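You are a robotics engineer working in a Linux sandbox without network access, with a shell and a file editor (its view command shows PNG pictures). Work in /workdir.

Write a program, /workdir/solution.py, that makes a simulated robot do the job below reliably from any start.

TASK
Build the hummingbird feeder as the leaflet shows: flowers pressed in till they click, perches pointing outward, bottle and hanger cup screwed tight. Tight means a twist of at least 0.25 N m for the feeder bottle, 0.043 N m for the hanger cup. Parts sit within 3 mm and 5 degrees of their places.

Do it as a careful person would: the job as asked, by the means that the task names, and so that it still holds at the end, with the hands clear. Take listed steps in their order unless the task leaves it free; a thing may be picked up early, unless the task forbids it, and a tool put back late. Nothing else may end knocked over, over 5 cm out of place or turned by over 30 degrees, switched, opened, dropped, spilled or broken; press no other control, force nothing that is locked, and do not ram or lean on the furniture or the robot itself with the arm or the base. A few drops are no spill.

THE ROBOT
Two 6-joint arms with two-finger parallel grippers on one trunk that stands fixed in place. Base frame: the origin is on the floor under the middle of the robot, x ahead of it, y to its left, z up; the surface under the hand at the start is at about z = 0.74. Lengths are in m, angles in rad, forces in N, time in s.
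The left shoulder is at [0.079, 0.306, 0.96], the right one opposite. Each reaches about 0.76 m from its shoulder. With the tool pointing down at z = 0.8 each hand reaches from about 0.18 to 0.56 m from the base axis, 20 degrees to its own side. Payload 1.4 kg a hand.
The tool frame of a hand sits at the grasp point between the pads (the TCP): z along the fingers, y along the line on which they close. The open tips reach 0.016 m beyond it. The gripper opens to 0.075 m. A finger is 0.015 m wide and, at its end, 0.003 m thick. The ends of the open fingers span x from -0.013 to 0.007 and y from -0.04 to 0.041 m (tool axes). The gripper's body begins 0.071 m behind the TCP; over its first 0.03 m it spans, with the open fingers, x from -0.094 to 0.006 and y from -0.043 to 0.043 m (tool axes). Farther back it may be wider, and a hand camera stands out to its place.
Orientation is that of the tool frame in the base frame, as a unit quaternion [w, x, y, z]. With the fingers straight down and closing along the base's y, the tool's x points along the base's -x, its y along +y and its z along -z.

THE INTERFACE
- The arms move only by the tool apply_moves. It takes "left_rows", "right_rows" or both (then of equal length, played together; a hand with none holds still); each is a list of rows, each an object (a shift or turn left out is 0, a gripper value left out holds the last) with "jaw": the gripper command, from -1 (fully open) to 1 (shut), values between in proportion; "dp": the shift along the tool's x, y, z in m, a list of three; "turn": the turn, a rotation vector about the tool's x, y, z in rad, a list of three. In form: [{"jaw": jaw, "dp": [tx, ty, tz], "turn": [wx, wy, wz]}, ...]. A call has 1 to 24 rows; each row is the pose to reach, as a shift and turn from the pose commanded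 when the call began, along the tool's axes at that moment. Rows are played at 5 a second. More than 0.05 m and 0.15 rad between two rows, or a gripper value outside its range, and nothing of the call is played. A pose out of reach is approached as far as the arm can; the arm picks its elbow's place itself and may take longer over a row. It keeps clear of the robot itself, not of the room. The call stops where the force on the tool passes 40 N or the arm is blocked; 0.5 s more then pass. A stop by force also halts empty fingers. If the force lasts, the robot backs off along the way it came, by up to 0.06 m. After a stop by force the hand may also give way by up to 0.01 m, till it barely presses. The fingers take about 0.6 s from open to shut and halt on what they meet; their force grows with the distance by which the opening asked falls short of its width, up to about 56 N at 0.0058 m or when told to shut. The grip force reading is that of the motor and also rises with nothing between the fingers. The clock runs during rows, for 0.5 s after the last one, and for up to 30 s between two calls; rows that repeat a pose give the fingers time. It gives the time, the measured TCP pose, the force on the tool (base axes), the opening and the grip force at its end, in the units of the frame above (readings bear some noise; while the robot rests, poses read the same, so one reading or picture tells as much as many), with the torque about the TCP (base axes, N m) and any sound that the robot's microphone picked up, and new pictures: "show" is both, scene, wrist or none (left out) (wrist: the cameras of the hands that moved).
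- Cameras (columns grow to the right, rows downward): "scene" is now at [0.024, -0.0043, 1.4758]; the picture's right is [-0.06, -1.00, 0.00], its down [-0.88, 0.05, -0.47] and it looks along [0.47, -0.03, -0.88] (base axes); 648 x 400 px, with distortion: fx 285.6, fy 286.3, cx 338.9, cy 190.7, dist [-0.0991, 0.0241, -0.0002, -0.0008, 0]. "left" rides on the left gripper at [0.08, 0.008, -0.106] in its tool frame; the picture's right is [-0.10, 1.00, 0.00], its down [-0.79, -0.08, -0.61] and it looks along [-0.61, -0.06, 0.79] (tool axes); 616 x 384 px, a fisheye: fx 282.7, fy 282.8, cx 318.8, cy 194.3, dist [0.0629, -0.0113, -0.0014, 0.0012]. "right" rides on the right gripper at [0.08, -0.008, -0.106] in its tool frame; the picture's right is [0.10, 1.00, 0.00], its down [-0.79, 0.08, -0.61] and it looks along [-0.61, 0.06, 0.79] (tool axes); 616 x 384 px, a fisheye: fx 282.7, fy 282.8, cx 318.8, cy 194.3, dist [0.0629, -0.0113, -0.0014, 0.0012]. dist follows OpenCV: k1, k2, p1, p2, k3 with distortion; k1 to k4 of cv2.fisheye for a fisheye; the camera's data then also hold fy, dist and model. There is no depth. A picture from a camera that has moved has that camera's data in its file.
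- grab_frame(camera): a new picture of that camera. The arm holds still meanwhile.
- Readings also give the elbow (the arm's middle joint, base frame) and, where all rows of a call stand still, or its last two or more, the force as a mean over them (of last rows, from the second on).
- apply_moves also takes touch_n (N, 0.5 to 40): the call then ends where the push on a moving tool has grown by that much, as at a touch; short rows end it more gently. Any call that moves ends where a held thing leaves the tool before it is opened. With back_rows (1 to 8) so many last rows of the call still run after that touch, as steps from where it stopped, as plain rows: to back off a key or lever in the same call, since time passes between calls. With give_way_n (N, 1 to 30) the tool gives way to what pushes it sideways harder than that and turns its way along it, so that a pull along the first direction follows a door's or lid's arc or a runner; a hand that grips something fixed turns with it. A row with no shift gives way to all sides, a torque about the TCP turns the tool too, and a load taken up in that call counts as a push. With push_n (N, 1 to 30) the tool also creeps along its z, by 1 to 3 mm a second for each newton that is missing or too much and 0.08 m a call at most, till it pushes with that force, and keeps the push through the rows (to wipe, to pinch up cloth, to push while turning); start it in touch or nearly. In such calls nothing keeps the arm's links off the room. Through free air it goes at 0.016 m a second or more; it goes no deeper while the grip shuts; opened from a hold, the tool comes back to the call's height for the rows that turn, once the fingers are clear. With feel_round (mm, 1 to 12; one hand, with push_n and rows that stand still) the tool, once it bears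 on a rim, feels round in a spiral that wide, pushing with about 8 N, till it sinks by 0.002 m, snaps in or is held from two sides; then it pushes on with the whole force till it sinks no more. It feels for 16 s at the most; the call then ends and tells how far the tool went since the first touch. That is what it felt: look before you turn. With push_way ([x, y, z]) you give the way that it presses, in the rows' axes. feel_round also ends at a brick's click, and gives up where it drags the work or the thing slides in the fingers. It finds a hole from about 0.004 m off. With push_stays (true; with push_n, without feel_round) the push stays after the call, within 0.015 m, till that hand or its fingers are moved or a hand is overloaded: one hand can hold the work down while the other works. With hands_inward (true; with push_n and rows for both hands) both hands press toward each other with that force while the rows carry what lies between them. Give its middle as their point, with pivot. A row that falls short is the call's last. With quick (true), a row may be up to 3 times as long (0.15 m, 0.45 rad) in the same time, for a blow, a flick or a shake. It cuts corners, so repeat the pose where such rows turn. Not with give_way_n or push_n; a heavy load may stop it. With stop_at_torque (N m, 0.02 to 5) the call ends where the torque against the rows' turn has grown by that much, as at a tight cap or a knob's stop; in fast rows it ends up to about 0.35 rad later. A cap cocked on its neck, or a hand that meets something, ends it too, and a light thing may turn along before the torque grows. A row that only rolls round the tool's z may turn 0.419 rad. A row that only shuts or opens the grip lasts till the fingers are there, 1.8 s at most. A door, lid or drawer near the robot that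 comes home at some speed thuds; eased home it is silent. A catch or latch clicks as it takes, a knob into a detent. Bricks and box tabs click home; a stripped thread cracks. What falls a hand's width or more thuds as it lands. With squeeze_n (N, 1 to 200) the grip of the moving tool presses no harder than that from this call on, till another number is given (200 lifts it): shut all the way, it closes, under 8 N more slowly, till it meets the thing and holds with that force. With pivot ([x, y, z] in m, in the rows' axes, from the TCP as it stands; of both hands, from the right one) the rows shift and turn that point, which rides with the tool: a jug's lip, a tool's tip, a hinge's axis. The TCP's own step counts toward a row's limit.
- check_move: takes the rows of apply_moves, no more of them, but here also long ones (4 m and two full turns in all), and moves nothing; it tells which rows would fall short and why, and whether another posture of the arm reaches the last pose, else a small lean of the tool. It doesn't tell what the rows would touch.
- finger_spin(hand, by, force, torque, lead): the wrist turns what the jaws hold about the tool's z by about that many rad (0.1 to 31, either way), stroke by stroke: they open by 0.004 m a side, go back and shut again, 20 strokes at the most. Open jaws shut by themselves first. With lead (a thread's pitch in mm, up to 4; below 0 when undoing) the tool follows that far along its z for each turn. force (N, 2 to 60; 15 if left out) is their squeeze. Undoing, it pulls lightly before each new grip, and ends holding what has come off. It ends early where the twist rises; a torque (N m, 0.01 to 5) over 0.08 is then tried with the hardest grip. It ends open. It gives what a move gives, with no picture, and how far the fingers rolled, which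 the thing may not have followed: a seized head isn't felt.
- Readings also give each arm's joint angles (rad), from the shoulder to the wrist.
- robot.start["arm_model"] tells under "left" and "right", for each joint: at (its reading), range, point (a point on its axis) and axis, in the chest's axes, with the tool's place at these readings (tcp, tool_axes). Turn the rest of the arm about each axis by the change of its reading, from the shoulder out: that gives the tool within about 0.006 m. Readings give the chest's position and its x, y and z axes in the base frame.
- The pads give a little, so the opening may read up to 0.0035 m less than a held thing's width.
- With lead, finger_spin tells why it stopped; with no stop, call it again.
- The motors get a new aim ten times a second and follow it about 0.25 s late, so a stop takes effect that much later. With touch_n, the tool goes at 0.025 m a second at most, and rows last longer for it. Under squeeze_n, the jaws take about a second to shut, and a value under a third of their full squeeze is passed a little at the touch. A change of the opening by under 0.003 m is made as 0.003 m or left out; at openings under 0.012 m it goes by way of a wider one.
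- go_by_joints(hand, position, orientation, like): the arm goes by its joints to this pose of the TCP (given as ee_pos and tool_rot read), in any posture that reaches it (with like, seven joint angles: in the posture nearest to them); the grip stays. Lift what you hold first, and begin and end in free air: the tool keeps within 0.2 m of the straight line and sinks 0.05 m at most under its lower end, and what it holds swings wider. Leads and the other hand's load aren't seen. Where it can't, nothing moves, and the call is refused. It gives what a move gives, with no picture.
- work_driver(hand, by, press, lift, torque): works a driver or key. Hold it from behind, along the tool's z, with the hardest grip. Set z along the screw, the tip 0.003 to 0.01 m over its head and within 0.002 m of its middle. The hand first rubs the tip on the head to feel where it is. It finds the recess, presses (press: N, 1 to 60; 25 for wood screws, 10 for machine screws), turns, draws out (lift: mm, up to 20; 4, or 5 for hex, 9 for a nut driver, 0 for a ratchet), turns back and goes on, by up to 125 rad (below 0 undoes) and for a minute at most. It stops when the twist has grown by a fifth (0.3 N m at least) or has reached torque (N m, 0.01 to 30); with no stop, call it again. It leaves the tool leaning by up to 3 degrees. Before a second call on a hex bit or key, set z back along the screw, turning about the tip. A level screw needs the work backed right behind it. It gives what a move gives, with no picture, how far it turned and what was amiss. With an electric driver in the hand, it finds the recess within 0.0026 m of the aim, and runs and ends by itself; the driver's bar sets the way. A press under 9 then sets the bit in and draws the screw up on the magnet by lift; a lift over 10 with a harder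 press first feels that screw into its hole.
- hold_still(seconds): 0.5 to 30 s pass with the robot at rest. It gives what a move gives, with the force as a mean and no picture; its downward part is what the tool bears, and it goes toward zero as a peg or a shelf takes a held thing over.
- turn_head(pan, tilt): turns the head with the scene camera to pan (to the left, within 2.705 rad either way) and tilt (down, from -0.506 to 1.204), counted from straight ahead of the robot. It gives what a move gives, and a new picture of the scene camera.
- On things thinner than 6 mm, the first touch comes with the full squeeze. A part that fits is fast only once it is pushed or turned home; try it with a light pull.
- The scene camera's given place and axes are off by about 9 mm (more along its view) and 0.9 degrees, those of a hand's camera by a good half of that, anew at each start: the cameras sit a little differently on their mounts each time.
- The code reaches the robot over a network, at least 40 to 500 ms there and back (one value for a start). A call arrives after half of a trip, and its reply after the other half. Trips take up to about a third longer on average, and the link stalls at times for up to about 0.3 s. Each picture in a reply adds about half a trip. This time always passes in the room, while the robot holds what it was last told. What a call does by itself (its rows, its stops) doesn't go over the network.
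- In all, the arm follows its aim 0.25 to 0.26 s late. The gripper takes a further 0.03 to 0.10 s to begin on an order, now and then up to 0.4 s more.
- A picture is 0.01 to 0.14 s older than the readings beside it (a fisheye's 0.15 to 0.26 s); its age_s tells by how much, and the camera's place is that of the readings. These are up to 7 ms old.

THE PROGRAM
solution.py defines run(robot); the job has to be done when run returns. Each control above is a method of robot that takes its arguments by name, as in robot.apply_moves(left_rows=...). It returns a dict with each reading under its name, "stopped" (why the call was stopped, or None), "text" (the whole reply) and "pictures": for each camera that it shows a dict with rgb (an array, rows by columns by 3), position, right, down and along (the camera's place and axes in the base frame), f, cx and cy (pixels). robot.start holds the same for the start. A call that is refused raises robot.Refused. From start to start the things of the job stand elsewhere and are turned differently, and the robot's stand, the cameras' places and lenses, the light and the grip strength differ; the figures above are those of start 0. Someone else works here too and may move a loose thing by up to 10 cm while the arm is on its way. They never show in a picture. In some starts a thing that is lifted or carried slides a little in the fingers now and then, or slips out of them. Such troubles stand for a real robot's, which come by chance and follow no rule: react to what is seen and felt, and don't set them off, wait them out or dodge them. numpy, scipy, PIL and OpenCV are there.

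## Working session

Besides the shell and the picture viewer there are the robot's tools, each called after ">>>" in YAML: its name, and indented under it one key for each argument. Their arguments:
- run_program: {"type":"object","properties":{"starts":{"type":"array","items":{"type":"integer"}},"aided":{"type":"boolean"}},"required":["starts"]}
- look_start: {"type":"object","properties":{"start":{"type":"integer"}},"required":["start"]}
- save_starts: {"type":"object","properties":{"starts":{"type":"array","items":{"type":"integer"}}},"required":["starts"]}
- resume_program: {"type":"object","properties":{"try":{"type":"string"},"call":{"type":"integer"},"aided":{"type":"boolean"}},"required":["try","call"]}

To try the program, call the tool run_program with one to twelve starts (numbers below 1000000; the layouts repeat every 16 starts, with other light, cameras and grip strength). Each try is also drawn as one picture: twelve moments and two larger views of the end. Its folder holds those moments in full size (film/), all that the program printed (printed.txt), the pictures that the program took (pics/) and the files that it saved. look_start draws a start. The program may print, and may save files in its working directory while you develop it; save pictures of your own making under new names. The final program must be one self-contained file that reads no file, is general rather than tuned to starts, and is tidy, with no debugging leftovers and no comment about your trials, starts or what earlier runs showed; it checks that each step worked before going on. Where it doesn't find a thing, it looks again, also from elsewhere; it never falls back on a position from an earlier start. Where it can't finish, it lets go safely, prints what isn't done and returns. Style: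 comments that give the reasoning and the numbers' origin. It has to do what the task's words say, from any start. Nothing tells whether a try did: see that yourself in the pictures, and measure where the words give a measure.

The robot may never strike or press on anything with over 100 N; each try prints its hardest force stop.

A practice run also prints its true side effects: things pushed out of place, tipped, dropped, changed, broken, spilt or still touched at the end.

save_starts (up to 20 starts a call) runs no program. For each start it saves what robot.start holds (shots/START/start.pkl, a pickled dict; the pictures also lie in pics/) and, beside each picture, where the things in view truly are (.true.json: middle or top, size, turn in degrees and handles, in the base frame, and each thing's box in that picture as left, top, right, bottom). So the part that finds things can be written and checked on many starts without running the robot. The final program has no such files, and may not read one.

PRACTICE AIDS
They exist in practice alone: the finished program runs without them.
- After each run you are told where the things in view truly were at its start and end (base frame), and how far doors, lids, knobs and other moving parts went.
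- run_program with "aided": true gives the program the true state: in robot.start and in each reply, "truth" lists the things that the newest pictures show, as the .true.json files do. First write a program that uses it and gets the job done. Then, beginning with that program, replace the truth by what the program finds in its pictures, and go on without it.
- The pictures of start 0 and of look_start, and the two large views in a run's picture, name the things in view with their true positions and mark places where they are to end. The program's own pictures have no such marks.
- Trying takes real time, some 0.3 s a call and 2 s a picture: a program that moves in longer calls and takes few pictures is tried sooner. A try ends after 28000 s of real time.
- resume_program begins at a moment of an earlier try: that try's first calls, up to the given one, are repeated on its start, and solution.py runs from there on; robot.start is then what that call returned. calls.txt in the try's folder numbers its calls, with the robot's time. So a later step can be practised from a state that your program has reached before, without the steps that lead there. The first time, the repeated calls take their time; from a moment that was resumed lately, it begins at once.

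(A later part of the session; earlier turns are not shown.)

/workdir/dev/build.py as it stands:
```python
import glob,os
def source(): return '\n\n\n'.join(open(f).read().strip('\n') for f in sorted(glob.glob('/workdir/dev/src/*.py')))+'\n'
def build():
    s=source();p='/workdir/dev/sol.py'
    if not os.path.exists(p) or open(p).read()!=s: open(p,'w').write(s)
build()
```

```bash
cd /workdir/dev; grep -n -i "bottle" /workdir/runs/054_start127/log.txt | head -150 | cut -c1-200
```

```text
27:[68] obs R bottle ok sup 0.49 n 121 rel [2.6 1.3 2.2 mm 0.6 -1.9 -0.0 deg] own 3.3 0.2s
28:[68] IDENT at [ 0.473 -0.134] -> bottle(515.8 -131.5 32.3 | yaw 167.9 tilt 90.8) [0.53 0.5  0.5  0.5  0.47 0.47] 8.6s
44:[98] obs R bottle NO sup 0.00 n 0 rel [0.0 0.0 0.0 mm 0.0 0.0 0.0 deg] own 0.0 0.1s
46:[102] obs R bottle NO sup 0.29 n 117 rel [0.0 0.0 0.0 mm 0.0 0.0 0.0 deg] own 0.0 0.1s
50:[109] obs R bottle NO sup 0.17 n 49 rel [0.0 0.0 0.0 mm 0.0 0.0 0.0 deg] own 0.0 0.1s
66:[131] obs R bottle NO sup 0.32 n 119 rel [0.0 0.0 0.0 mm 0.0 0.0 0.0 deg] own 0.0 0.1s
67:[134] obs R bottle ok sup 0.49 n 105 rel [-3.6 -2.4 -1.6 mm -0.8 1.1 -0.0 deg] own 4.5 0.1s
68:[134] obs R bottleB ok sup 0.86 n 216 rel [0.1 -0.0 -0.8 mm -0.1 -0.0 -0.0 deg] own 0.5 0.3s
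69:[134] IDENT at [ 0.426 -0.254] -> bottleB(432.4 -253.0 -0.5 | yaw -88.6 tilt 0.0) [0.89 0.89 0.89 0.88 0.88 0.79] 24.8s
357:[511] CHECKPOINT stage bottle t=996 cpu=119
364:[517] >grasp right bottle (517.1 -134.1 28.9 | yaw -13.8 tilt 89.7) k26 w55 at [ 4.8  0.  42. ] z [-1.  0. -0.] open 71 tilt 0 c 1.5
365:[522] obs R bottle ok sup 0.37 0.45 0.43 0.17 0.11 0.58 n 137 rel [-0.4 -0.1 1.5 mm 0.6 0.2 0.1 deg] own 0.7 0.3s
367:[524] obs R bottle ok sup 0.46 0.47 0.36 0.06 0.08 0.59 n 176 rel [-0.2 -0.1 -0.1 mm -0.0 0.1 -0.0 deg] own 0.3 0.3s
369:[529] obs R bottle NO sup 0.16 0.35 0.26 0.23 0.28 0.26 0.24 0.11 0.32 0.27 0.35 0.31 0.32 0.16 0.34 0.26 0.37 0.28 0.11 0.11 0.13 0.11 0.23 0.19 0.16 0.15 0.13 0.12 0.06 0.03 0.07 0.03 0.05 0.10 
372:[529] CHECKPOINT held bottle t=1031 cpu=123
375:[532] obs R bottle NO sup 0.25 0.33 0.41 0.25 0.33 0.35 0.34 0.15 0.28 0.36 0.41 0.35 0.36 0.17 0.44 0.33 0.41 0.31 0.10 0.05 0.21 0.08 0.26 0.36 0.36 0.26 0.21 0.23 0.11 0.06 0.06 0.06 0.10 0.11 
376:[537] obs L bottle NO sup 0.12 0.14 0.07 0.24 0.26 0.14 0.12 0.12 0.25 0.14 0.11 0.14 0.18 0.10 0.05 0.32 0.04 0.27 0.12 0.05 0.29 0.07 0.17 0.17 0.10 0.32 0.02 0.23 0.07 0.09 0.10 0.08 0.13 0.12 
377:[540] obs L bottle ok sup 0.22 0.25 0.23 0.31 0.21 0.27 0.21 0.26 0.30 0.22 0.33 0.29 0.15 0.09 0.18 0.28 0.16 0.14 0.33 0.31 0.36 0.15 0.13 0.20 0.15 0.08 0.11 0.18 0.21 0.16 0.19 0.18 0.19 0.05 
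379:[546] obs L bottle NO sup 0.09 0.12 0.05 0.16 0.13 0.14 0.08 0.09 0.19 0.08 0.04 0.13 0.16 0.09 0.05 0.28 0.06 0.19 0.04 0.12 0.10 0.13 0.13 0.14 0.07 0.26 0.03 0.24 0.05 0.08 0.06 0.02 0.08 0.07 
381:[555] obs L bottle NO sup 0.13 0.15 0.22 0.10 0.23 0.17 0.15 0.14 0.11 0.14 0.04 0.17 0.12 0.16 0.03 0.19 0.01 0.21 0.03 0.03 0.07 0.09 0.14 0.16 0.05 0.26 0.00 0.24 0.05 0.03 0.03 0.02 0.09 0.10 
385:[562] obs L bottle NO sup 0.09 0.15 0.21 0.10 0.27 0.22 0.26 0.16 0.06 0.18 0.06 0.25 0.29 0.13 0.04 0.26 0.05 0.19 0.09 0.13 0.10 0.08 0.14 0.11 0.05 0.31 0.00 0.22 0.05 0.02 0.06 0.01 0.07 0.11 
388:[567] obs L bottle NO sup 0.07 0.14 0.22 0.09 0.28 0.24 0.26 0.13 0.05 0.07 0.03 0.24 0.27 0.14 0.04 0.27 0.05 0.21 0.07 0.08 0.11 0.08 0.15 0.13 0.07 0.30 0.02 0.24 0.05 0.01 0.03 0.02 0.07 0.11 
390:[567] obs R bottle ok sup 0.43 0.46 n 86 rel [-6.1 -0.7 0.2 mm -0.1 2.9 -0.0 deg] own 6.1 0.3s
393:[571] obs L bottle NO sup 0.03 0.13 0.25 0.11 0.28 0.23 0.24 0.13 0.10 0.14 0.09 0.27 0.27 0.13 0.03 0.27 0.01 0.18 0.06 0.14 0.11 0.06 0.15 0.11 0.03 0.30 0.02 0.25 0.05 0.01 0.05 0.02 0.07 0.04 
395:[571] obs R bottle ok sup 0.55 0.55 n 81 rel [-0.5 -0.2 -0.1 mm -0.3 0.4 -0.0 deg] own 0.6 0.1s
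398:[575] obs L bottle NO sup 0.05 0.15 0.23 0.11 0.27 0.17 0.25 0.14 0.12 0.14 0.04 0.12 0.25 0.16 0.04 0.24 0.03 0.21 0.04 0.12 0.07 0.06 0.14 0.12 0.09 0.25 0.02 0.22 0.03 0.00 0.06 0.01 0.07 0.05 
400:[575] obs R bottle ok sup 0.52 0.52 n 94 rel [0.4 -0.0 -0.0 mm -0.1 -0.1 -0.0 deg] own 0.4 0.1s
407:[583] obs L bottle NO sup 0.05 0.15 0.22 0.06 0.31 0.10 0.20 0.13 0.09 0.13 0.12 0.15 0.29 0.13 0.05 0.25 0.02 0.19 0.08 0.10 0.06 0.05 0.13 0.11 0.07 0.25 0.04 0.26 0.04 0.00 0.05 0.02 0.09 0.03 
409:[583] obs R bottle ok sup 0.42 0.43 n 88 rel [0.1 -0.1 -0.0 mm -0.1 0.1 -0.0 deg] own 0.1 0.1s
413:[589] obs L bottle NO sup 0.05 0.13 0.23 0.09 0.28 0.16 0.23 0.13 0.05 0.13 0.04 0.21 0.26 0.06 0.04 0.29 0.01 0.23 0.07 0.07 0.05 0.03 0.15 0.11 0.05 0.25 0.03 0.26 0.05 0.00 0.07 0.01 0.09 0.04 
415:[589] obs R bottle ok sup 0.50 0.50 n 90 rel [0.2 -0.0 -0.1 mm -0.0 -0.1 0.0 deg] own 0.2 0.1s
422:[597] obs L bottle NO sup 0.07 0.15 0.24 0.10 0.29 0.18 0.22 0.13 0.11 0.13 0.13 0.14 0.24 0.14 0.04 0.27 0.03 0.24 0.05 0.12 0.04 0.04 0.13 0.13 0.02 0.31 0.04 0.28 0.06 0.01 0.06 0.01 0.08 0.06 
424:[597] obs R bottle ok sup 0.44 0.44 n 88 rel [0.1 -0.0 -0.0 mm -0.1 0.0 0.0 deg] own 0.1 0.3s
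428:[603] obs L bottle NO sup 0.06 0.13 0.25 0.11 0.28 0.14 0.21 0.13 0.10 0.08 0.12 0.07 0.27 0.13 0.04 0.27 0.03 0.24 0.07 0.08 0.07 0.03 0.14 0.13 0.03 0.28 0.02 0.23 0.05 0.01 0.05 0.01 0.11 0.06 
430:[603] obs R bottle ok sup 0.46 0.45 n 93 rel [0.2 -0.0 -0.1 mm -0.0 -0.1 0.0 deg] own 0.2 0.1s
437:[611] obs L bottle NO sup 0.06 0.13 0.23 0.05 0.26 0.20 0.28 0.14 0.03 0.12 0.11 0.22 0.25 0.13 0.03 0.26 0.03 0.19 0.05 0.09 0.05 0.02 0.13 0.11 0.02 0.25 0.02 0.25 0.05 0.01 0.07 0.01 0.07 0.05 
439:[611] obs R bottle ok sup 0.54 0.53 n 87 rel [0.1 -0.0 -0.1 mm -0.0 -0.1 0.0 deg] own 0.1 0.2s
443:[617] obs L bottle NO sup 0.05 0.13 0.24 0.11 0.27 0.18 0.24 0.15 0.10 0.14 0.06 0.17 0.29 0.14 0.03 0.25 0.01 0.25 0.05 0.09 0.08 0.05 0.13 0.14 0.04 0.25 0.00 0.24 0.04 0.00 0.04 0.00 0.11 0.06 
445:[617] obs R bottle ok sup 0.48 0.48 n 87 rel [0.1 -0.1 -0.1 mm -0.1 -0.1 0.0 deg] own 0.1 0.2s
452:[625] obs L bottle NO sup 0.07 0.14 0.24 0.04 0.30 0.17 0.28 0.13 0.12 0.13 0.05 0.20 0.24 0.12 0.03 0.25 0.03 0.21 0.08 0.09 0.06 0.05 0.16 0.13 0.04 0.27 0.03 0.25 0.05 0.01 0.06 0.01 0.08 0.06 
454:[625] obs R bottle ok sup 0.46 0.45 n 89 rel [0.2 -0.1 -0.1 mm -0.1 -0.1 0.0 deg] own 0.2 0.1s
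458:[631] obs L bottle NO sup 0.06 0.14 0.26 0.12 0.30 0.16 0.27 0.13 0.11 0.14 0.05 0.13 0.24 0.13 0.03 0.26 0.02 0.16 0.07 0.14 0.04 0.02 0.14 0.12 0.07 0.28 0.02 0.23 0.05 0.01 0.05 0.01 0.10 0.07 
460:[631] obs R bottle NO sup 0.19 0.19 n 94 rel [0.0 0.0 0.0 mm 0.0 0.0 0.0 deg] own 0.0 0.1s
463:[635] obs L bottle NO sup 0.06 0.14 0.24 0.12 0.28 0.23 0.24 0.13 0.09 0.12 0.05 0.19 0.23 0.13 0.03 0.28 0.02 0.21 0.07 0.09 0.05 0.03 0.15 0.12 0.07 0.25 0.00 0.25 0.06 0.01 0.06 0.01 0.06 0.08 
465:[635] obs R bottle NO sup 0.21 0.18 n 93 rel [0.0 0.0 0.0 mm 0.0 0.0 0.0 deg] own 0.0 0.1s
472:[643] obs L bottle NO sup 0.07 0.15 0.24 0.12 0.29 0.20 0.22 0.13 0.11 0.14 0.11 0.09 0.22 0.06 0.04 0.27 0.02 0.22 0.04 0.11 0.07 0.04 0.13 0.11 0.03 0.27 0.01 0.25 0.06 0.00 0.03 0.01 0.08 0.05 
474:[643] obs R bottle ok sup 0.36 0.37 n 89 rel [0.2 -0.1 0.0 mm 0.0 -0.2 0.0 deg] own 0.2 0.1s
478:[649] obs L bottle NO sup 0.07 0.09 0.24 0.13 0.26 0.20 0.18 0.09 0.12 0.09 0.11 0.19 0.22 0.14 0.03 0.27 0.03 0.23 0.04 0.07 0.07 0.05 0.17 0.13 0.07 0.28 0.02 0.24 0.05 0.01 0.04 0.00 0.08 0.05 
480:[649] obs R bottle NO sup 0.34 0.35 n 92 rel [0.0 0.0 0.0 mm 0.0 0.0 0.0 deg] own 0.0 0.1s
487:[657] obs L bottle NO sup 0.06 0.16 0.25 0.12 0.25 0.13 0.20 0.09 0.11 0.13 0.12 0.04 0.22 0.09 0.03 0.26 0.03 0.21 0.04 0.10 0.06 0.02 0.20 0.14 0.10 0.29 0.02 0.25 0.06 0.01 0.05 0.02 0.08 0.03 
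489:[657] obs R bottle ok sup 0.37 0.38 n 95 rel [0.0 -0.0 0.0 mm 0.0 -0.0 0.0 deg] own 0.0 0.1s
493:[663] obs L bottle NO sup 0.06 0.14 0.23 0.04 0.27 0.12 0.25 0.10 0.10 0.13 0.12 0.08 0.23 0.13 0.03 0.26 0.00 0.23 0.03 0.12 0.06 0.05 0.17 0.12 0.06 0.26 0.02 0.26 0.05 0.01 0.07 0.01 0.08 0.05 
495:[663] obs R bottle NO sup 0.32 0.33 n 94 rel [0.0 0.0 0.0 mm 0.0 0.0 0.0 deg] own 0.0 0.1s
502:[671] obs L bottle NO sup 0.03 0.13 0.21 0.02 0.23 0.15 0.22 0.15 0.10 0.13 0.13 0.09 0.20 0.12 0.03 0.29 0.01 0.25 0.03 0.11 0.07 0.03 0.14 0.12 0.07 0.27 0.03 0.26 0.04 0.01 0.05 0.01 0.10 0.05 
504:[671] obs R bottle ok sup 0.39 0.39 n 92 rel [0.1 -0.0 -0.0 mm 0.0 -0.1 0.0 deg] own 0.1 0.1s
508:[677] obs L bottle NO sup 0.06 0.13 0.20 0.09 0.26 0.20 0.21 0.07 0.11 0.13 0.10 0.22 0.22 0.11 0.04 0.26 0.01 0.24 0.05 0.12 0.10 0.02 0.15 0.13 0.05 0.30 0.03 0.23 0.04 0.01 0.06 0.02 0.07 0.05 
510:[677] obs R bottle NO sup 0.27 0.27 n 101 rel [0.0 0.0 0.0 mm 0.0 0.0 0.0 deg] own 0.0 0.3s
517:[685] obs L bottle NO sup 0.06 0.13 0.22 0.04 0.27 0.16 0.24 0.14 0.10 0.14 0.12 0.13 0.22 0.13 0.03 0.27 0.01 0.23 0.12 0.12 0.07 0.03 0.15 0.11 0.06 0.28 0.01 0.22 0.04 0.01 0.05 0.02 0.08 0.04 
519:[685] obs R bottle NO sup 0.33 0.33 n 100 rel [0.0 0.0 0.0 mm 0.0 0.0 0.0 deg] own 0.0 0.1s
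523:[691] obs L bottle NO sup 0.07 0.10 0.23 0.11 0.26 0.14 0.22 0.15 0.10 0.13 0.11 0.07 0.21 0.11 0.03 0.24 0.01 0.15 0.05 0.09 0.06 0.03 0.14 0.12 0.06 0.27 0.02 0.26 0.04 0.02 0.06 0.01 0.09 0.04 
525:[691] obs R bottle NO sup 0.34 0.34 n 94 rel [0.0 0.0 0.0 mm 0.0 0.0 0.0 deg] own 0.0 0.1s
532:[699] obs L bottle NO sup 0.07 0.13 0.23 0.09 0.29 0.20 0.24 0.13 0.12 0.14 0.12 0.11 0.26 0.14 0.03 0.26 0.00 0.18 0.11 0.12 0.08 0.03 0.16 0.13 0.07 0.25 0.00 0.27 0.04 0.01 0.06 0.02 0.09 0.05 
534:[699] obs R bottle NO sup 0.29 0.28 n 98 rel [0.0 0.0 0.0 mm 0.0 0.0 0.0 deg] own 0.0 0.1s
538:[705] obs L bottle NO sup 0.05 0.13 0.23 0.11 0.29 0.20 0.24 0.13 0.10 0.14 0.10 0.14 0.22 0.15 0.04 0.25 0.00 0.23 0.13 0.08 0.07 0.04 0.12 0.14 0.05 0.30 0.03 0.27 0.05 0.00 0.07 0.00 0.09 0.04 
540:[705] obs R bottle NO sup 0.21 0.22 n 96 rel [0.0 0.0 0.0 mm 0.0 0.0 0.0 deg] own 0.0 0.2s
543:[709] obs L bottle NO sup 0.08 0.13 0.23 0.03 0.30 0.09 0.21 0.13 0.09 0.13 0.09 0.17 0.22 0.14 0.02 0.25 0.01 0.20 0.11 0.11 0.06 0.01 0.14 0.11 0.06 0.28 0.00 0.22 0.04 0.01 0.04 0.00 0.08 0.04 
545:[709] obs R bottle NO sup 0.17 0.16 n 96 rel [0.0 0.0 0.0 mm 0.0 0.0 0.0 deg] own 0.0 0.1s
552:[717] obs L bottle NO sup 0.08 0.12 0.24 0.10 0.29 0.19 0.21 0.12 0.09 0.12 0.13 0.21 0.24 0.15 0.04 0.28 0.00 0.22 0.04 0.08 0.07 0.03 0.13 0.11 0.06 0.32 0.02 0.27 0.04 0.00 0.04 0.01 0.06 0.03 
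554:[717] obs R bottle NO sup 0.27 0.27 n 101 rel [0.0 0.0 0.0 mm 0.0 0.0 0.0 deg] own 0.0 0.1s
558:[723] obs L bottle NO sup 0.06 0.12 0.21 0.12 0.27 0.18 0.24 0.14 0.11 0.13 0.12 0.17 0.24 0.14 0.03 0.25 0.00 0.23 0.11 0.11 0.09 0.01 0.16 0.12 0.06 0.28 0.00 0.24 0.05 0.01 0.05 0.01 0.09 0.04 
560:[723] obs R bottle NO sup 0.22 0.22 n 103 rel [0.0 0.0 0.0 mm 0.0 0.0 0.0 deg] own 0.0 0.1s
567:[731] obs L bottle NO sup 0.07 0.10 0.18 0.06 0.27 0.16 0.22 0.12 0.04 0.13 0.04 0.07 0.18 0.12 0.05 0.28 0.00 0.23 0.09 0.14 0.09 0.04 0.20 0.12 0.09 0.28 0.02 0.26 0.06 0.01 0.05 0.00 0.10 0.03 
569:[731] obs R bottle NO sup 0.16 0.18 n 102 rel [0.0 0.0 0.0 mm 0.0 0.0 0.0 deg] own 0.0 0.1s
573:[737] obs L bottle NO sup 0.06 0.08 0.26 0.02 0.27 0.17 0.24 0.13 0.10 0.12 0.05 0.13 0.25 0.12 0.04 0.25 0.00 0.22 0.12 0.11 0.10 0.03 0.18 0.10 0.08 0.29 0.03 0.25 0.06 0.01 0.05 0.00 0.08 0.03 
575:[737] obs R bottle NO sup 0.20 0.20 n 106 rel [0.0 0.0 0.0 mm 0.0 0.0 0.0 deg] own 0.0 0.1s
582:[745] obs L bottle NO sup 0.08 0.12 0.21 0.10 0.27 0.15 0.14 0.12 0.11 0.12 0.05 0.08 0.23 0.06 0.05 0.23 0.00 0.15 0.06 0.11 0.11 0.03 0.16 0.12 0.06 0.31 0.00 0.28 0.05 0.03 0.05 0.01 0.10 0.04 
584:[745] obs R bottle NO sup 0.17 0.16 n 104 rel [0.0 0.0 0.0 mm 0.0 0.0 0.0 deg] own 0.0 0.1s
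588:[751] obs L bottle NO sup 0.06 0.07 0.23 0.03 0.25 0.12 0.20 0.14 0.12 0.13 0.05 0.12 0.23 0.11 0.05 0.23 0.01 0.22 0.08 0.10 0.11 0.03 0.17 0.08 0.07 0.27 0.03 0.24 0.05 0.01 0.06 0.01 0.09 0.03 
590:[751] obs R bottle NO sup 0.20 0.20 n 102 rel [0.0 0.0 0.0 mm 0.0 0.0 0.0 deg] own 0.0 0.1s
597:[759] obs L bottle NO sup 0.05 0.13 0.22 0.04 0.27 0.17 0.21 0.13 0.10 0.16 0.07 0.08 0.24 0.12 0.05 0.26 0.01 0.23 0.07 0.12 0.09 0.03 0.19 0.10 0.09 0.30 0.03 0.24 0.06 0.03 0.04 0.00 0.09 0.03 
599:[759] obs R bottle NO sup 0.14 0.14 n 102 rel [0.0 0.0 0.0 mm 0.0 0.0 0.0 deg] own 0.0 0.1s
603:[765] obs L bottle NO sup 0.05 0.13 0.23 0.05 0.30 0.15 0.14 0.13 0.13 0.13 0.05 0.11 0.22 0.13 0.03 0.25 0.01 0.23 0.07 0.07 0.06 0.03 0.18 0.11 0.08 0.30 0.03 0.24 0.03 0.02 0.07 0.00 0.07 0.03 
605:[765] obs R bottle NO sup 0.14 0.14 n 110 rel [0.0 0.0 0.0 mm 0.0 0.0 0.0 deg] own 0.0 0.2s
612:[773] obs L bottle NO sup 0.05 0.13 0.23 0.03 0.24 0.16 0.21 0.13 0.03 0.13 0.04 0.09 0.24 0.12 0.04 0.25 0.01 0.27 0.13 0.12 0.08 0.03 0.15 0.11 0.07 0.29 0.03 0.26 0.07 0.03 0.06 0.02 0.10 0.05 
614:[773] obs R bottle NO sup 0.14 0.14 n 109 rel [0.0 0.0 0.0 mm 0.0 0.0 0.0 deg] own 0.0 0.1s
617:[775] FAILED the bottle does not go into its seat
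618:[776] >lay_down left bottle
623:[792] obs L bottle NO sup 0.05 0.06 0.07 0.04 0.08 0.00 0.01 0.06 0.07 0.08 0.07 0.13 0.08 0.06 n 114 rel [0.0 0.0 0.0 mm 0.0 0.0 0.0 deg] own 0.0 0.9s
626:[796] obs L bottle NO sup 0.05 0.07 0.10 0.05 0.07 0.13 0.07 0.07 0.07 0.10 0.10 0.05 0.07 0.07 n 152 rel [0.0 0.0 0.0 mm 0.0 0.0 0.0 deg] own 0.0 0.8s
630:[806] obs L bottle ok sup 0.42 n 228 rel [-0.2 0.1 0.1 mm -0.6 0.5 0.0 deg] own 0.1 0.0s
631:[806] IDENT at [0.431 0.208] -> bottle(385.4 287.1 26.0 | yaw 119.1 tilt 87.5) [0.51 0.49 0.48 0.47 0.45 0.45] 3.7s
634:[806] >grasp left bottle (385.4 287.1 26.0 | yaw 119.1 tilt 87.5) k346 w55 at [ 4.636  0.    78.758] z [-0.966  0.     0.259] open 71 tilt 18 c 1.6
635:[811] obs L bottle ok sup 0.30 0.37 0.25 0.18 0.14 0.30 n 157 rel [-1.0 -1.2 -2.3 mm -1.0 -0.2 -0.0 deg] own 2.3 0.6s
637:[813] obs L bottle NO sup 0.18 0.35 0.26 0.18 0.13 0.25 n 170 rel [0.0 0.0 0.0 mm 0.0 0.0 0.0 deg] own 0.0 0.4s
647:[828] obs L bottle NO sup 0.02 0.04 0.03 0.06 0.04 0.07 0.06 0.04 0.05 0.06 0.05 0.00 0.00 0.04 n 168 rel [0.0 0.0 0.0 mm 0.0 0.0 0.0 deg] own 0.0 0.9s
650:[832] obs L bottle NO sup 0.03 0.03 0.06 0.04 0.04 0.04 0.01 0.03 0.04 0.04 0.04 0.00 0.06 0.03 n 127 rel [0.0 0.0 0.0 mm 0.0 0.0 0.0 deg] own 0.0 1.0s
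654:[843] obs L bottle NO sup 0.32 n 125 rel [0.0 0.0 0.0 mm 0.0 0.0 0.0 deg] own 0.0 0.0s
655:[843] IDENT at [0.431 0.211] -> bottle(454.3 155.3 24.4 | yaw -61.8 tilt 81.7) [0.51 0.51 0.47 0.47 0.46 0.46] 3.8s
658:[843] >grasp right bottle (454.3 155.3 24.4 | yaw -61.8 tilt 81.7) k437 w55 at [ 3.278 -3.278 78.758] z [-0.683  0.683  0.259] open 64 tilt 50 c 2.8
659:[851] obs R bottle NO sup 0.18 0.29 0.14 0.05 0.11 0.31 n 163 rel [0.0 0.0 0.0 mm 0.0 0.0 0.0 deg] own 0.0 0.3s
660:[855] obs R bottle ok sup 0.11 0.28 0.46 0.09 0.41 0.18 n 150 rel [-5.3 16.3 19.2 mm 25.2 3.0 4.2 deg] own 25.8 0.4s
661:[858] FAILED the bottle is not where it was
665:[861] >grasp right bottle (459.3 180.5 21.8 | yaw -36.7 tilt 78.7) k437 w55 at [ 3.278 -3.278 78.758] z [-0.683  0.683  0.259] open 64 tilt 52 c 2.6
666:[865] obs R bottle NO sup 0.12 0.17 0.33 0.30 0.05 0.20 n 166 rel [0.0 0.0 0.0 mm 0.0 0.0 0.0 deg] own 0.0 0.3s
667:[869] obs R bottle NO sup 0.15 0.32 0.24 0.30 0.17 0.35 n 179 rel [0.0 0.0 0.0 mm 0.0 0.0 0.0 deg] own 0.0 0.3s
668:[872] obs R bottle ok sup 0.14 0.20 0.46 0.25 0.10 0.18 n 94 rel [1.6 -10.9 1.0 mm -18.4 -2.6 -2.6 deg] own 11.0 0.3s
669:[876] FAILED the bottle is not where it was
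673:[879] >grasp right bottle (452.3 172.1 23.4 | yaw -51.3 tilt 81.5) k435 w55 at [ 2.939 -2.939 77.6  ] z [-0.612  0.612  0.5  ] open 64 tilt 58 c 1.9
674:[883] obs R bottle NO sup 0.22 0.27 0.24 0.21 0.23 0.30 n 189 rel [0.0 0.0 0.0 mm 0.0 0.0 0.0 deg] own 0.0 0.3s
675:[887] obs R bottle ok sup 0.23 0.36 0.28 0.38 0.15 0.37 n 182 rel [0.6 -0.4 -3.4 mm -0.8 -2.7 0.1 deg] own 2.9 0.3s
677:[893] obs R bottle NO sup 0.14 0.20 0.29 0.17 0.27 0.30 n 231 rel [0.0 0.0 0.0 mm 0.0 0.0 0.0 deg] own 0.0 0.3s
679:[903] obs R bottle NO sup 0.13 0.20 0.20 0.14 0.21 0.14 0.08 0.06 0.17 0.19 0.15 0.16 0.14 0.09 0.13 0.17 0.07 0.25 0.05 0.08 0.09 0.09 0.15 0.10 0.09 0.13 0.11 0.12 0.07 0.06 0.05 0.03 0.14 0.09 
682:[903] CHECKPOINT held bottle t=1813 cpu=295
685:[907] obs R bottle NO sup 0.20 0.21 0.28 0.19 0.30 0.16 0.06 0.09 0.22 0.18 0.18 0.21 0.15 0.09 0.18 0.20 0.07 0.29 0.12 0.12 0.17 0.13 0.14 0.19 0.11 0.16 0.08 0.14 0.10 0.10 0.16 0.07 0.18 0.09 
686:[912] obs L bottle NO sup 0.12 0.16 0.24 0.21 0.20 0.07 0.30 0.06 0.07 0.10 0.09 0.27 0.07 0.29 0.08 0.30 0.11 0.26 0.25 0.12 0.34 0.11 0.28 0.10 0.07 0.15 0.02 0.16 0.25 0.08 0.33 0.04 0.22 0.04 
687:[915] obs L bottle ok sup 0.17 0.30 0.32 0.39 0.34 0.18 0.34 0.17 0.25 0.18 0.23 0.39 0.23 0.29 0.29 0.50 0.15 0.50 0.26 0.26 0.25 0.22 0.18 0.11 0.06 0.25 0.07 0.27 0.05 0.09 0.07 0.04 0.15 0.02 
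689:[921] obs L bottle NO sup 0.09 0.18 0.23 0.21 0.19 0.09 0.31 0.07 0.09 0.07 0.21 0.18 0.09 0.21 0.09 0.22 0.09 0.12 0.31 0.27 0.21 0.14 0.17 0.17 0.06 0.14 0.03 0.08 0.32 0.31 0.22 0.09 0.20 0.03 
691:[927] FAILED the left hand does not get to the bottle
692:[929] >lay_down right bottle
697:[948] obs L bottle NO sup 0.00 0.00 0.01 0.01 0.01 0.04 0.02 0.00 0.00 0.01 0.00 0.03 0.00 0.00 n 138 rel [0.0 0.0 0.0 mm 0.0 0.0 0.0 deg] own 0.0 1.0s
700:[952] obs L bottle NO sup 0.08 0.08 0.08 0.10 0.11 0.03 0.05 0.08 0.09 0.06 0.10 0.15 0.03 0.08 n 158 rel [0.0 0.0 0.0 mm 0.0 0.0 0.0 deg] own 0.0 1.0s
707:[966] obs L bottle ok sup 0.54 n 169 rel [-0.5 0.8 0.0 mm 0.6 0.9 0.0 deg] own 1.0 0.0s
708:[966] IDENT at [0.431 0.211] -> bottle(391.0 287.8 26.8 | yaw 117.2 tilt 88.2) [0.55 0.54 0.54 0.53 0.52 0.5 ] 3.9s
718:[981] >grasp left bottle (391.0 287.7 26.8 | yaw 117.2 tilt 88.2) k346 w55 at [ 4.636  0.    78.758] z [-0.966  0.     0.259] open 71 tilt 17 c 1.6
719:[986] obs L bottle ok sup 0.34 0.41 0.33 0.12 0.04 0.31 n 163 rel [-1.4 -0.6 -1.1 mm 0.6 0.1 0.0 deg] own 1.0 0.4s
721:[989] obs L bottle ok sup 0.32 0.41 0.33 0.09 0.09 0.18 n 148 rel [0.9 -0.2 0.2 mm -0.6 -0.7 0.0 deg] own 0.9 0.5s
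723:[994] obs L bottle ok sup 0.44 0.28 0.20 0.33 0.29 0.31 0.12 0.09 0.32 0.26 0.40 0.28 0.29 0.10 0.17 n 152 rel [1.1 0.0 -0.0 mm 0.2 -0.8 0.0 deg] own 1.1 1.3s
726:[994] CHECKPOINT held bottle t=2020 cpu=325
729:[998] obs L bottle ok sup 0.36 0.38 0.24 0.18 0.36 0.31 0.11 0.11 0.25 0.21 0.32 0.27 0.23 0.09 0.24 n 144 rel [0.1 -0.1 -0.0 mm -0.2 -0.1 0.0 deg] own 0.2 1.0s
730:[1002] obs R bottle ok sup 0.61 0.64 0.40 n 143 rel [0.1 1.2 -0.3 mm -0.8 0.0 -0.0 deg] own 0.2 0.3s
732:[1006] obs R bottle ok sup 0.68 n 145 rel [0.0 0.1 -0.4 mm 0.0 0.0 0.0 deg] own 0.0 0.1s
734:[1017] obs R bottle ok sup 0.63 0.65 0.29 n 142 rel [-0.1 0.1 -0.0 mm 0.1 -0.1 0.0 deg] own 0.1 0.2s
738:[1025] obs R bottle ok sup 0.58 0.56 0.23 n 139 rel [-0.1 -0.0 -0.0 mm -0.0 0.1 0.0 deg] own 0.2 0.2s
741:[1030] obs R bottle ok sup 0.58 0.58 0.19 n 139 rel [-0.1 0.1 -0.0 mm 0.1 0.0 -0.0 deg] own 0.1 0.2s
743:[1030] obs L bottle ok sup 0.37 0.61 n 71 rel [3.5 -3.1 -0.1 mm -1.2 -1.5 0.0 deg] own 4.6 0.1s
746:[1034] obs R bottle ok sup 0.46 0.51 0.42 0.51 0.62 0.42 0.62 0.51 0.62 0.46 0.40 0.40 0.48 0.51 0.24 n 158 rel [-0.1 0.0 0.0 mm 0.1 0.0 -0.0 deg] own 0.1 1.0s
748:[1034] obs L bottle ok sup 0.64 0.65 n 68 rel [0.6 0.2 -0.1 mm 0.2 -0.2 0.0 deg] own 0.6 0.1s
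751:[1038] obs R bottle ok sup 0.52 0.60 0.25 n 150 rel [-0.1 -0.0 -0.0 mm -0.0 0.0 0.0 deg] own 0.1 0.2s
753:[1038] obs L bottle ok sup 0.63 0.64 n 86 rel [0.1 0.0 -0.2 mm 0.1 -0.0 0.0 deg] own 0.2 0.1s
759:[1045] obs R bottle ok sup 0.57 0.55 0.22 n 145 rel [0.0 0.0 -0.0 mm 0.0 -0.0 -0.0 deg] own 0.0 0.2s
761:[1045] obs L bottle ok sup 0.67 n 75 rel [0.7 0.2 -0.2 mm 0.2 -0.3 0.0 deg] own 0.7 0.1s
765:[1051] obs R bottle ok sup 0.55 0.62 0.21 n 146 rel [-0.1 -0.0 0.0 mm -0.0 0.0 0.0 deg] own 0.1 0.2s
767:[1051] obs L bottle ok sup 0.62 0.63 n 86 rel [0.2 0.0 -0.1 mm 0.1 -0.1 0.0 deg] own 0.2 0.1s
773:[1058] obs R bottle ok sup 0.57 0.61 0.24 n 145 rel [-0.0 -0.0 0.0 mm -0.0 0.0 -0.0 deg] own 0.0 0.2s
775:[1058] obs L bottle ok sup 0.68 n 77 rel [0.3 0.0 -0.1 mm 0.1 -0.1 0.0 deg] own 0.3 0.1s
779:[1064] obs R bottle ok sup 0.56 0.63 0.22 n 146 rel [-0.1 -0.0 0.0 mm -0.0 0.0 -0.0 deg] own 0.1 0.2s
781:[1064] obs L bottle ok sup 0.63 0.61 n 86 rel [0.2 0.0 -0.1 mm 0.1 -0.1 0.0 deg] own 0.2 0.1s
786:[1070] obs R bottle ok sup 0.50 0.58 0.24 n 148 rel [-0.0 -0.0 0.0 mm -0.0 0.0 0.0 deg] own 0.0 0.2s
788:[1070] obs L bottle ok sup 0.56 0.56 n 74 rel [0.1 -0.0 -0.1 mm 0.0 -0.0 0.0 deg] own 0.1 0.1s
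790:[1073] CHECKPOINT screw bottle t=2168 cpu=345
```

```bash
cd /workdir/dev; cat win.sh; cat ov.py | head -40; cat wrap.py
```

```text
#!/bin/bash
# win.sh RUN from to [pattern to drop]
awk -F'[][]' -v a=$2 -v b=$3 '$2>=a && $2<=b' /workdir/runs/$1/log.txt | grep -v -E "${4:-settle . ok|obs . .* ok|sup 0.00 n 0|<fetch|<mount|<plan $|>work|CHECKPOINT held|<watch|<press|<turn_down|<sweep}" | cut -c1-${W:-170}
import sys,glob,cv2,numpy as np
def tile(ims,cols,out):
    h=max(i.shape[0] for i in ims);w=max(i.shape[1] for i in ims)
    ims=[cv2.copyMakeBorder(i,0,h-i.shape[0],0,w-i.shape[1],0) for i in ims]
    while len(ims)%cols: ims.append(np.zeros_like(ims[0]))
    cv2.imwrite(out,np.vstack([np.hstack(ims[i:i+cols]) for i in range(0,len(ims),cols)]))
run=glob.glob('/workdir/runs/'+sys.argv[1].replace(':','_start')+('' if ':' in sys.argv[1] else '_*'))[0];ims=[]
for pat in sys.argv[2:]:
    if pat[0]=='p':
        calls=[int(l.split()[0]) for l in open(run+'/calls.txt') if 'grab_frame' in l or 'turn_head' in l]
        fs=sorted((f for f in glob.glob(f'{run}/pics/*.png') if '/000_' not in f),key=lambda f:int(f.split('/')[-1].split('_')[0]));calls=calls[-len(fs):]
        for f in [f for c,f in zip(calls,fs) if c>=int(pat[1:])][:1]:
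            im=cv2.imread(f);cv2.putText(im,f.split('/')[-1],(3,12),0,.45,(255,255,255),1);ims.append(im)
    elif '-' in pat:
        a,b=map(int,pat.split('-'));ims+=[cv2.imread(f) for f in sorted(glob.glob(f'{run}/ov/*')) if a<=int(f.split('/')[-1][:4])<=b]
    else: ims+=[cv2.imread(f) for f in sorted(glob.glob(f'{run}/ov/*{pat}*'))]
print(len(ims));tile(ims,min(len(ims),4 if ims[0].shape[1]<400 else 2),'/workdir/tmp/a.png')
"""dev wrapper: logging, overlays, checkpoints"""
import sys,os,time,pickle,traceback,importlib
sys.path.insert(0,'/workdir/dev')
import build, numpy as np, cv2
import sol
from sol import *
np.set_printoptions(precision=3,suppress=True,linewidth=200)
LOG=open('log.txt','a')
TIM=open('times.txt','a')
def log(*a): print(*a,file=LOG,flush=True)
class Proxy:
    def __init__(s,r): s.r=r;s.n=0;s.start=r.start;s.Refused=r.Refused;s.last=r.start;s.t=0
    def __getattr__(s,k):
        f=getattr(s.r,k)
        def g(**kw):
            s.n+=1;t0=time.time();ts=s.t
            try: r=f(**kw)
            except s.r.Refused as e:
                log(f'[{s.n}] REFUSED',k,e);raise
            if 'time_s' in r: s.t=r['time_s'];s.last=r
            print(s.n,k,len(kw.get('left_rows',kw.get('right_rows',()))),'%.2f %.2f %.1f'%(s.t-ts,time.time()-t0,t0),'/'.join(reversed([fr.name for fr in traceback.extract_stack() if fr.filename.endswith('sol.py')])),file=TIM,flush=True)
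            extra=[l for l in r.get('text','').split('\n') if l and not l.startswith(('time_s','left_','right_','stops so far','chest','head pan','left joints','right joints'))]
            if k!='grab_frame' and not (k=='check_move' and 'short' not in r['text']) and (extra or r.get('stopped')): log(f'[{s.n}] {k}:',' | '.join(extra)[:400])
            return r
        return g
P=None;JOB=None
def overlay(view,bodies_own,others,z=None,size=330):
    U=[view.project(view.outline(sh,p,others+bodies_own)[0]) for sh,p in bodies_own]
    U=np.vstack(U)
    if len(U)<3: U=np.array([[0,0],[600,380.]])
    c=(U.min(0)+U.max(0))/2;h=max(np.ptp(U,axis=0).max()/2+14,25);z=size/2/h
    M=np.array([[z,0,size/2-z*c[0]],[0,z,size/2-z*c[1]]])
    im=cv2.warpAffine(np.clip(view.image*1.25,0,255).astype(np.uint8)[:,:,::-1],M,(size,size),flags=cv2.INTER_CUBIC)
    for p in (U@M[:,:2].T+M[:,2]).round().astype(int): cv2.circle(im,tuple(p.tolist()),0,(255,255,0),2 if z>2.5 else 1)
    return im
def save(name,im,text=''):
    os.makedirs('ov',exist_ok=True);cv2.putText(im,f'{name} {text}',(3,12),0,.42,(255,255,255),1);cv2.imwrite(f'ov/{name}.jpg',im)
def nm(t): return t.kind.name.split()[-1 if t.kind is CUP else 0]+(str(JOB.things.index(t)) if t.kind in(FLOWER,PERCH) else 'B' if t.kind.colour==BOARD else '')
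def ps(M): return '(%.1f %.1f %.1f | yaw %.1f tilt %.1f)'%(*(M[:3,3]*1e3-[0,0,740]),np.degrees(np.arctan2(M[1,0],M[0,0])),np.degrees(np.arccos(np.clip(M[2,2],-1,1))))
def tw(t): return '[%.1f %.1f %.1f mm %.1f %.1f %.1f deg]'%(*(t[:3]*1e3),*np.degrees(t[3:]))
FITS=[]
_fi=Fit.__init__
def fi(s,*a): _fi(s,*a);FITS.append(s)
Fit.__init__=fi
def cam(view): return 'S' if view.camera is JOB.head else 'L' if view.camera is JOB.left.camera else 'R'
_ob=Scene.observe
def ob(s,view,thing,reach=0.13):
    FITS.clear();before=inverse(view.camera.pose())@thing.pose();v0=thing.value;t=time.time()
    ok=_ob(s,view,thing,reach)
    after=inverse(view.camera.pose())@thing.pose();d=to_twist(inverse(before)@after)
    sup=' '.join('%.2f'%f.support for f in FITS)
    log(f'[{P.n}] obs {cam(view)} {nm(thing)} {"ok" if ok else "NO"} sup {sup} n {FITS[0].count[1]:.0f} rel {tw(d)} own {np.linalg.norm(v0[:3,3]-thing.value[:3,3])*1e3:.1f} {time.time()-t:.1f}s')
    if reach or not ok:
        fam=s.family(thing);save(f'{P.n:04d}{cam(view)}_{nm(thing)}',overlay(view,[(m.shape,m.pose()) for m in fam],s.bodies(fam)),('ok ' if ok else 'NO ')+'%.2f'%max(f.support for f in FITS))
    return ok
Scene.observe=ob
_sf=Scene.see_fingers
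def sf(s,arm,view):
    FITS.clear();b=arm.camera.value;ok=_sf(s,arm,view)
    log(f'[{P.n}] fingers {cam(view)} sup {max(f.support for f in FITS):.2f} cam {tw(to_twist(inverse(b)@arm.camera.value))}')
    save(f'{P.n:04d}{cam(view)}_fingers',overlay(view,[(fingers_shape(arm.width),arm.pose())],[]));return ok
Scene.see_fingers=sf
J=[]
_ju=Scene.judge
def ju(s,*a):
    r=_ju(s,*a);J.append(r[0]);return r
Scene.judge=ju
_id=Scene.identify
def idn(s,views,place,things):
    J.clear();t=time.time();th=_id(s,views,place,things)
    log(f'[{P.n}] IDENT at {place[:2]} ->',nm(th)+ps(th.pose()) if th else None,np.round(sorted(J)[::-1][:6],2),f'{time.time()-t:.1f}s')
    for k,v in enumerate(views[-2:]):
        if th: save(f'{P.n:04d}id{k}_{nm(th)}',overlay(v,[(th.shape,th.pose())],s.bodies([th])),'%.2f'%max(J))
        else: save(f'{P.n:04d}id{k}_none',overlay(v,[(things[0].shape,shift(*place))],[]),'%.2f'%max(J))
    return th
Scene.identify=idn
REC=open('rec.pkl','ab')
_up=Scene.update
def up(s,view,nodes,fit):
    if view.camera is not s.head:
        arm=s.left if view.camera is s.left.camera else s.right;own=adjoint(fit.measured[0]);H=own.T@fit.terms[0][0]@own
        pickle.dump(dict(n=P.n,side=arm.side,q=arm.q,aim=arm.aim,play=arm.joints.play,width=arm.width,thing=nm(nodes[0]) if isinstance(nodes[0],Thing) else 'fingers',
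            rel=inverse(view.pose)@fit.pose,H=H,sup=fit.support,world=fit.pose,mount=arm.camera.value,parent=nodes[0].parent is not None),REC);REC.flush()
    _up(s,view,nodes,fit)
Scene.update=up
_F=Failed.__init__
def finit(s,*a):
    _F(s,*a);log(f'[{P.n if P else 0}] FAILED',*a)
    if JOB is not None and isinstance(P,Proxy): os.makedirs('ck',exist_ok=True);dump()
def dump(): Pk(open(f'ck/{P.n}.pkl','wb')).dump({k:v for k,v in JOB.__dict__.items() if k not in('calibrate','choices','setbacks')})
Failed.__init__=finit
class Pk(pickle.Pickler):
    def persistent_id(s,o):
        if isinstance(o,Proxy): return 'robot'
        return IDS.get(id(o))
class Un(pickle.Unpickler):
    def persistent_load(s,k): return P if k=='robot' else OBJ[k]
OBJ={k:v for k,v in vars(sol).items() if isinstance(v,Kind) or k.startswith('SLACK')}
OBJ.update({f'B{(i+1)%3}':b for i,b in enumerate(BOARDS)});OBJ.update({k+'.shape':v.shape for k,v in list(OBJ.items()) if isinstance(v,Kind)})
IDS={id(v):k for k,v in OBJ.items()}
def checkpoint(tag):
    os.makedirs('ck',exist_ok=True);dump();log(f'[{P.n}] CHECKPOINT {tag} t={P.t:.0f} cpu={time.process_time():.0f}')
def restore(path,cls):
    global JOB
    JOB=cls.__new__(cls);JOB.__dict__.update(Un(open(path,'rb')).load())
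    for t in JOB.things: t.failed=[f for f in getattr(t,'failed',[]) if isinstance(f,Pick)]
    for a in JOB.arms:
        if not hasattr(a,"force"): a.force=np.zeros(3);a.twist=0.
        if not hasattr(a,"grip"): a.grip=None
    if not hasattr(JOB,'parts'): JOB.parts=JOB.things[:10];JOB.boards=JOB.things[10:]
    if not hasattr(JOB,'mounter'): JOB.mounter=JOB.left
    JOB.left.other,JOB.right.other=JOB.right,JOB.left
    JOB.setbacks=Failed,getattr(P,'Refused',Failed)
    if not hasattr(JOB,'niche'): JOB.niche=np.zeros(len(WALL_YS))
    if not hasattr(JOB,'sounds'): JOB.sounds=JOB.left.sounds=JOB.right.sounds=[]
    if not hasattr(JOB,'silent'): JOB.silent=[]
    for t in JOB.things: t.turned=getattr(t,'turned',0.)
    return JOB
def begin(robot,cls,resume=None):
    global P,JOB
    P=Proxy(robot)
    if resume:
        P.n=int(os.path.basename(resume)[:-4]);return restore(resume,cls)
    JOB=cls(P);JOB.setbacks=JOB.setbacks[:2];return JOB
def state():
    for t in JOB.things:
        if t.known: log('  ',nm(t),ps(t.pose()),'mid',t.middle())
        else: log('  ',nm(t),'unknown')

_se=Arm.settle
def se(s,held,target,allowed,tries=4):
    n=P.n;m0=to_twist(inverse(s.pose()@held)@target);ok=_se(s,held,target,allowed,tries)
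    ok=abs(to_twist(inverse(s.pose()@held)@target)/allowed).max()<1
    log(f'[{P.n}] settle {s.side[0]} {"ok" if ok else "NO"} {P.n-n} {tw(m0)} -> {tw(to_twist(inverse(s.pose()@held)@target))}');return ok
Arm.settle=se
def traced(cls,name,before=None,after=None):
    f=getattr(cls,name)
    def g(s,*a,**k):
        if before: log(f'[{P.n}] >{name}',before(s,*a,**k))
        r=f(s,*a,**k)
        if after: log(f'[{P.n}] <{name}',after(s,r,*a,**k))
        return r
    setattr(cls,name,g)
def gr(t,k):
    g=t.kind.grips;return f'k{k} w{g.widths[k]*1e3:.0f} at {g.poses[k][:3,3]*1e3} z {g.poses[k][:3,2]}'
traced(Handling,'grasp',lambda s,p:f'{p.arm.side} {nm(p.thing)} {ps(p.thing.pose())} {gr(p.thing,p.index)} open {p.opening*1e3:.0f} tilt {np.degrees(np.arccos(-(p.thing.pose()@p.grip)[2,2])):.0f} c {p.cost:.1f}')
traced(Handling,'take',None,lambda s,r,p:(checkpoint('held0'),f'width {p.arm.width*1e3:.1f} grip off {tw(to_twist(p.thing.value@p.grip))}')[1])
traced(Handling,'hand_over',lambda s,a,k,p:f'{a.side} {gr(a.held,k)} at {ps(a.read_pose(p))}',lambda s,r,a,k,p:f'width {a.other.width*1e3:.1f} grip off {tw(to_twist(a.other.held.value@a.other.held.kind.grips.poses[k]))}')
traced(Handling,'insert',lambda s,a,step,seat:f'{a.side} seat {seat[:3,3]*1e3} basin {ps(s.basin.pose())}')
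traced(Handling,'watch',None,lambda s,r,arms,t:f'{len(r)}/{len(arms)} in base {ps(shift(z=.74)@inverse(s.basin.pose())@t.pose())} sd {tw(np.sqrt(np.abs(np.diag(s.doubt(t,s.basin)))))} F {arms and arms[0].force[2]}')
traced(Arm,'press',None,lambda s,r,p,f:f'{f} z {s.pose()[2,3]*1e3-740:.1f} F {P.last[s.side+"_force"]} w {s.width*1e3:.1f}')
FR=open('fr.pkl','ab')
_pl=Arm.play
def pl(s,aims,**o):
    q0,a0=s.q,s.aim
    try: _pl(s,aims,**o)
    finally: pickle.dump(dict(n=P.n,side=s.side,q0=q0,a0=a0,aims=np.array(aims),q=s.q,held=s.held and s.held.kind.name,F=P.last[s.side+'_force'],M=P.last[s.side+'_moment']),FR);FR.flush()
Arm.play=pl
traced(Handling,'lay_down',lambda s,a:f'{a.side} {nm(a.held)}')
traced(Job,'mount',None,lambda s,r,st:checkpoint('mounted '+list(s.done)[-1]))
traced(Job,'fetch',None,lambda s,r,st:checkpoint('held '+nm(r.held)))
traced(Sliding,'plan_slide',None,lambda s,r,reach,ap:f'{ps(s.basin.pose())} unease {s.unease(s.basin.pose()[None],reach,ap)[0]:.1f} edge {s.edge:.3f} '+(f'-> {ps(r[1][-1])} {s.unease(r[1][-1:],reach,ap)[0]:.1f}' if r else 'none'))

traced(Arm,'take_aim',lambda s:f'{s.side} lag {((s.aim-s.q-s.lead(0))*1e3).round(0)} F {s.force}')
traced(Arm,'load',None,lambda s,r:f'{r}')
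traced(Screwing,'sweep',None,lambda s,r,a,h:f'{np.degrees(r)} at {h*1e3:.1f}')
traced(Screwing,'turn_down',None,lambda s,r,a,ang,push:f'{np.degrees(ang):.0f} -> {np.degrees(r):.1f} push {push:.0f} z {s.height_of(a)*1e3:.1f} F {a.force} Mz {a.twist} w {a.width*1e3:.1f}')
traced(Screwing,'screw',lambda s,a,t,st:(checkpoint('screw '+nm(t)),f'{a.side} basin {ps(s.basin.pose())}')[1],lambda s,r,a,t,st:f'{r} turned {np.degrees(t.turned):.0f}')
traced(Job,'work_through',lambda s,st,*a:(checkpoint('stage '+st[0].name),'')[1])
traced(Planner,'plan',None,lambda s,r,*a:'' if r else 'NONE')
traced(Motion,'route',None,lambda s,r,a,*k:f'{a.side} '+('NONE' if r is None else f'{len(r)}')) if 0 else 0
_ip=Job.in_place
def ip(s,t,st):
    a,h,g=s.off_seat(t,st);log(f'[{P.n}] in_place {st.name} aside {a*1e3:.1f} height {h*1e3:.1f} angle {np.degrees(g):.1f}');return _ip(s,t,st)
Job.in_place=ip
def full(robot,ck=None,first=None):
    t0=time.time();job=begin(robot,Job,ck)
    try:
        try:
            if first: first(job)
            if ck: job.calibrate=lambda:None
            job.build()
        except Failed as m: print('Giving up',m)
        job.__dict__.pop('calibrate',None)
        job.stand_clear()
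    except Exception:
        log(traceback.format_exc());print('EXC')
    state();print('undone',[s.name for s in STEPS if s.name not in job.done],f'real {time.time()-t0:.0f} cpu {time.process_time():.0f}')

traced(Handling,'plunge',None,lambda s,r,a,st,seat:f'aim {(seat[:3,3]*1e3).round(1)} at {(s.over(a.held,seat)*1e3).round(1)} mouth {st.mouth*1e3:.1f} F {a.force}')
```

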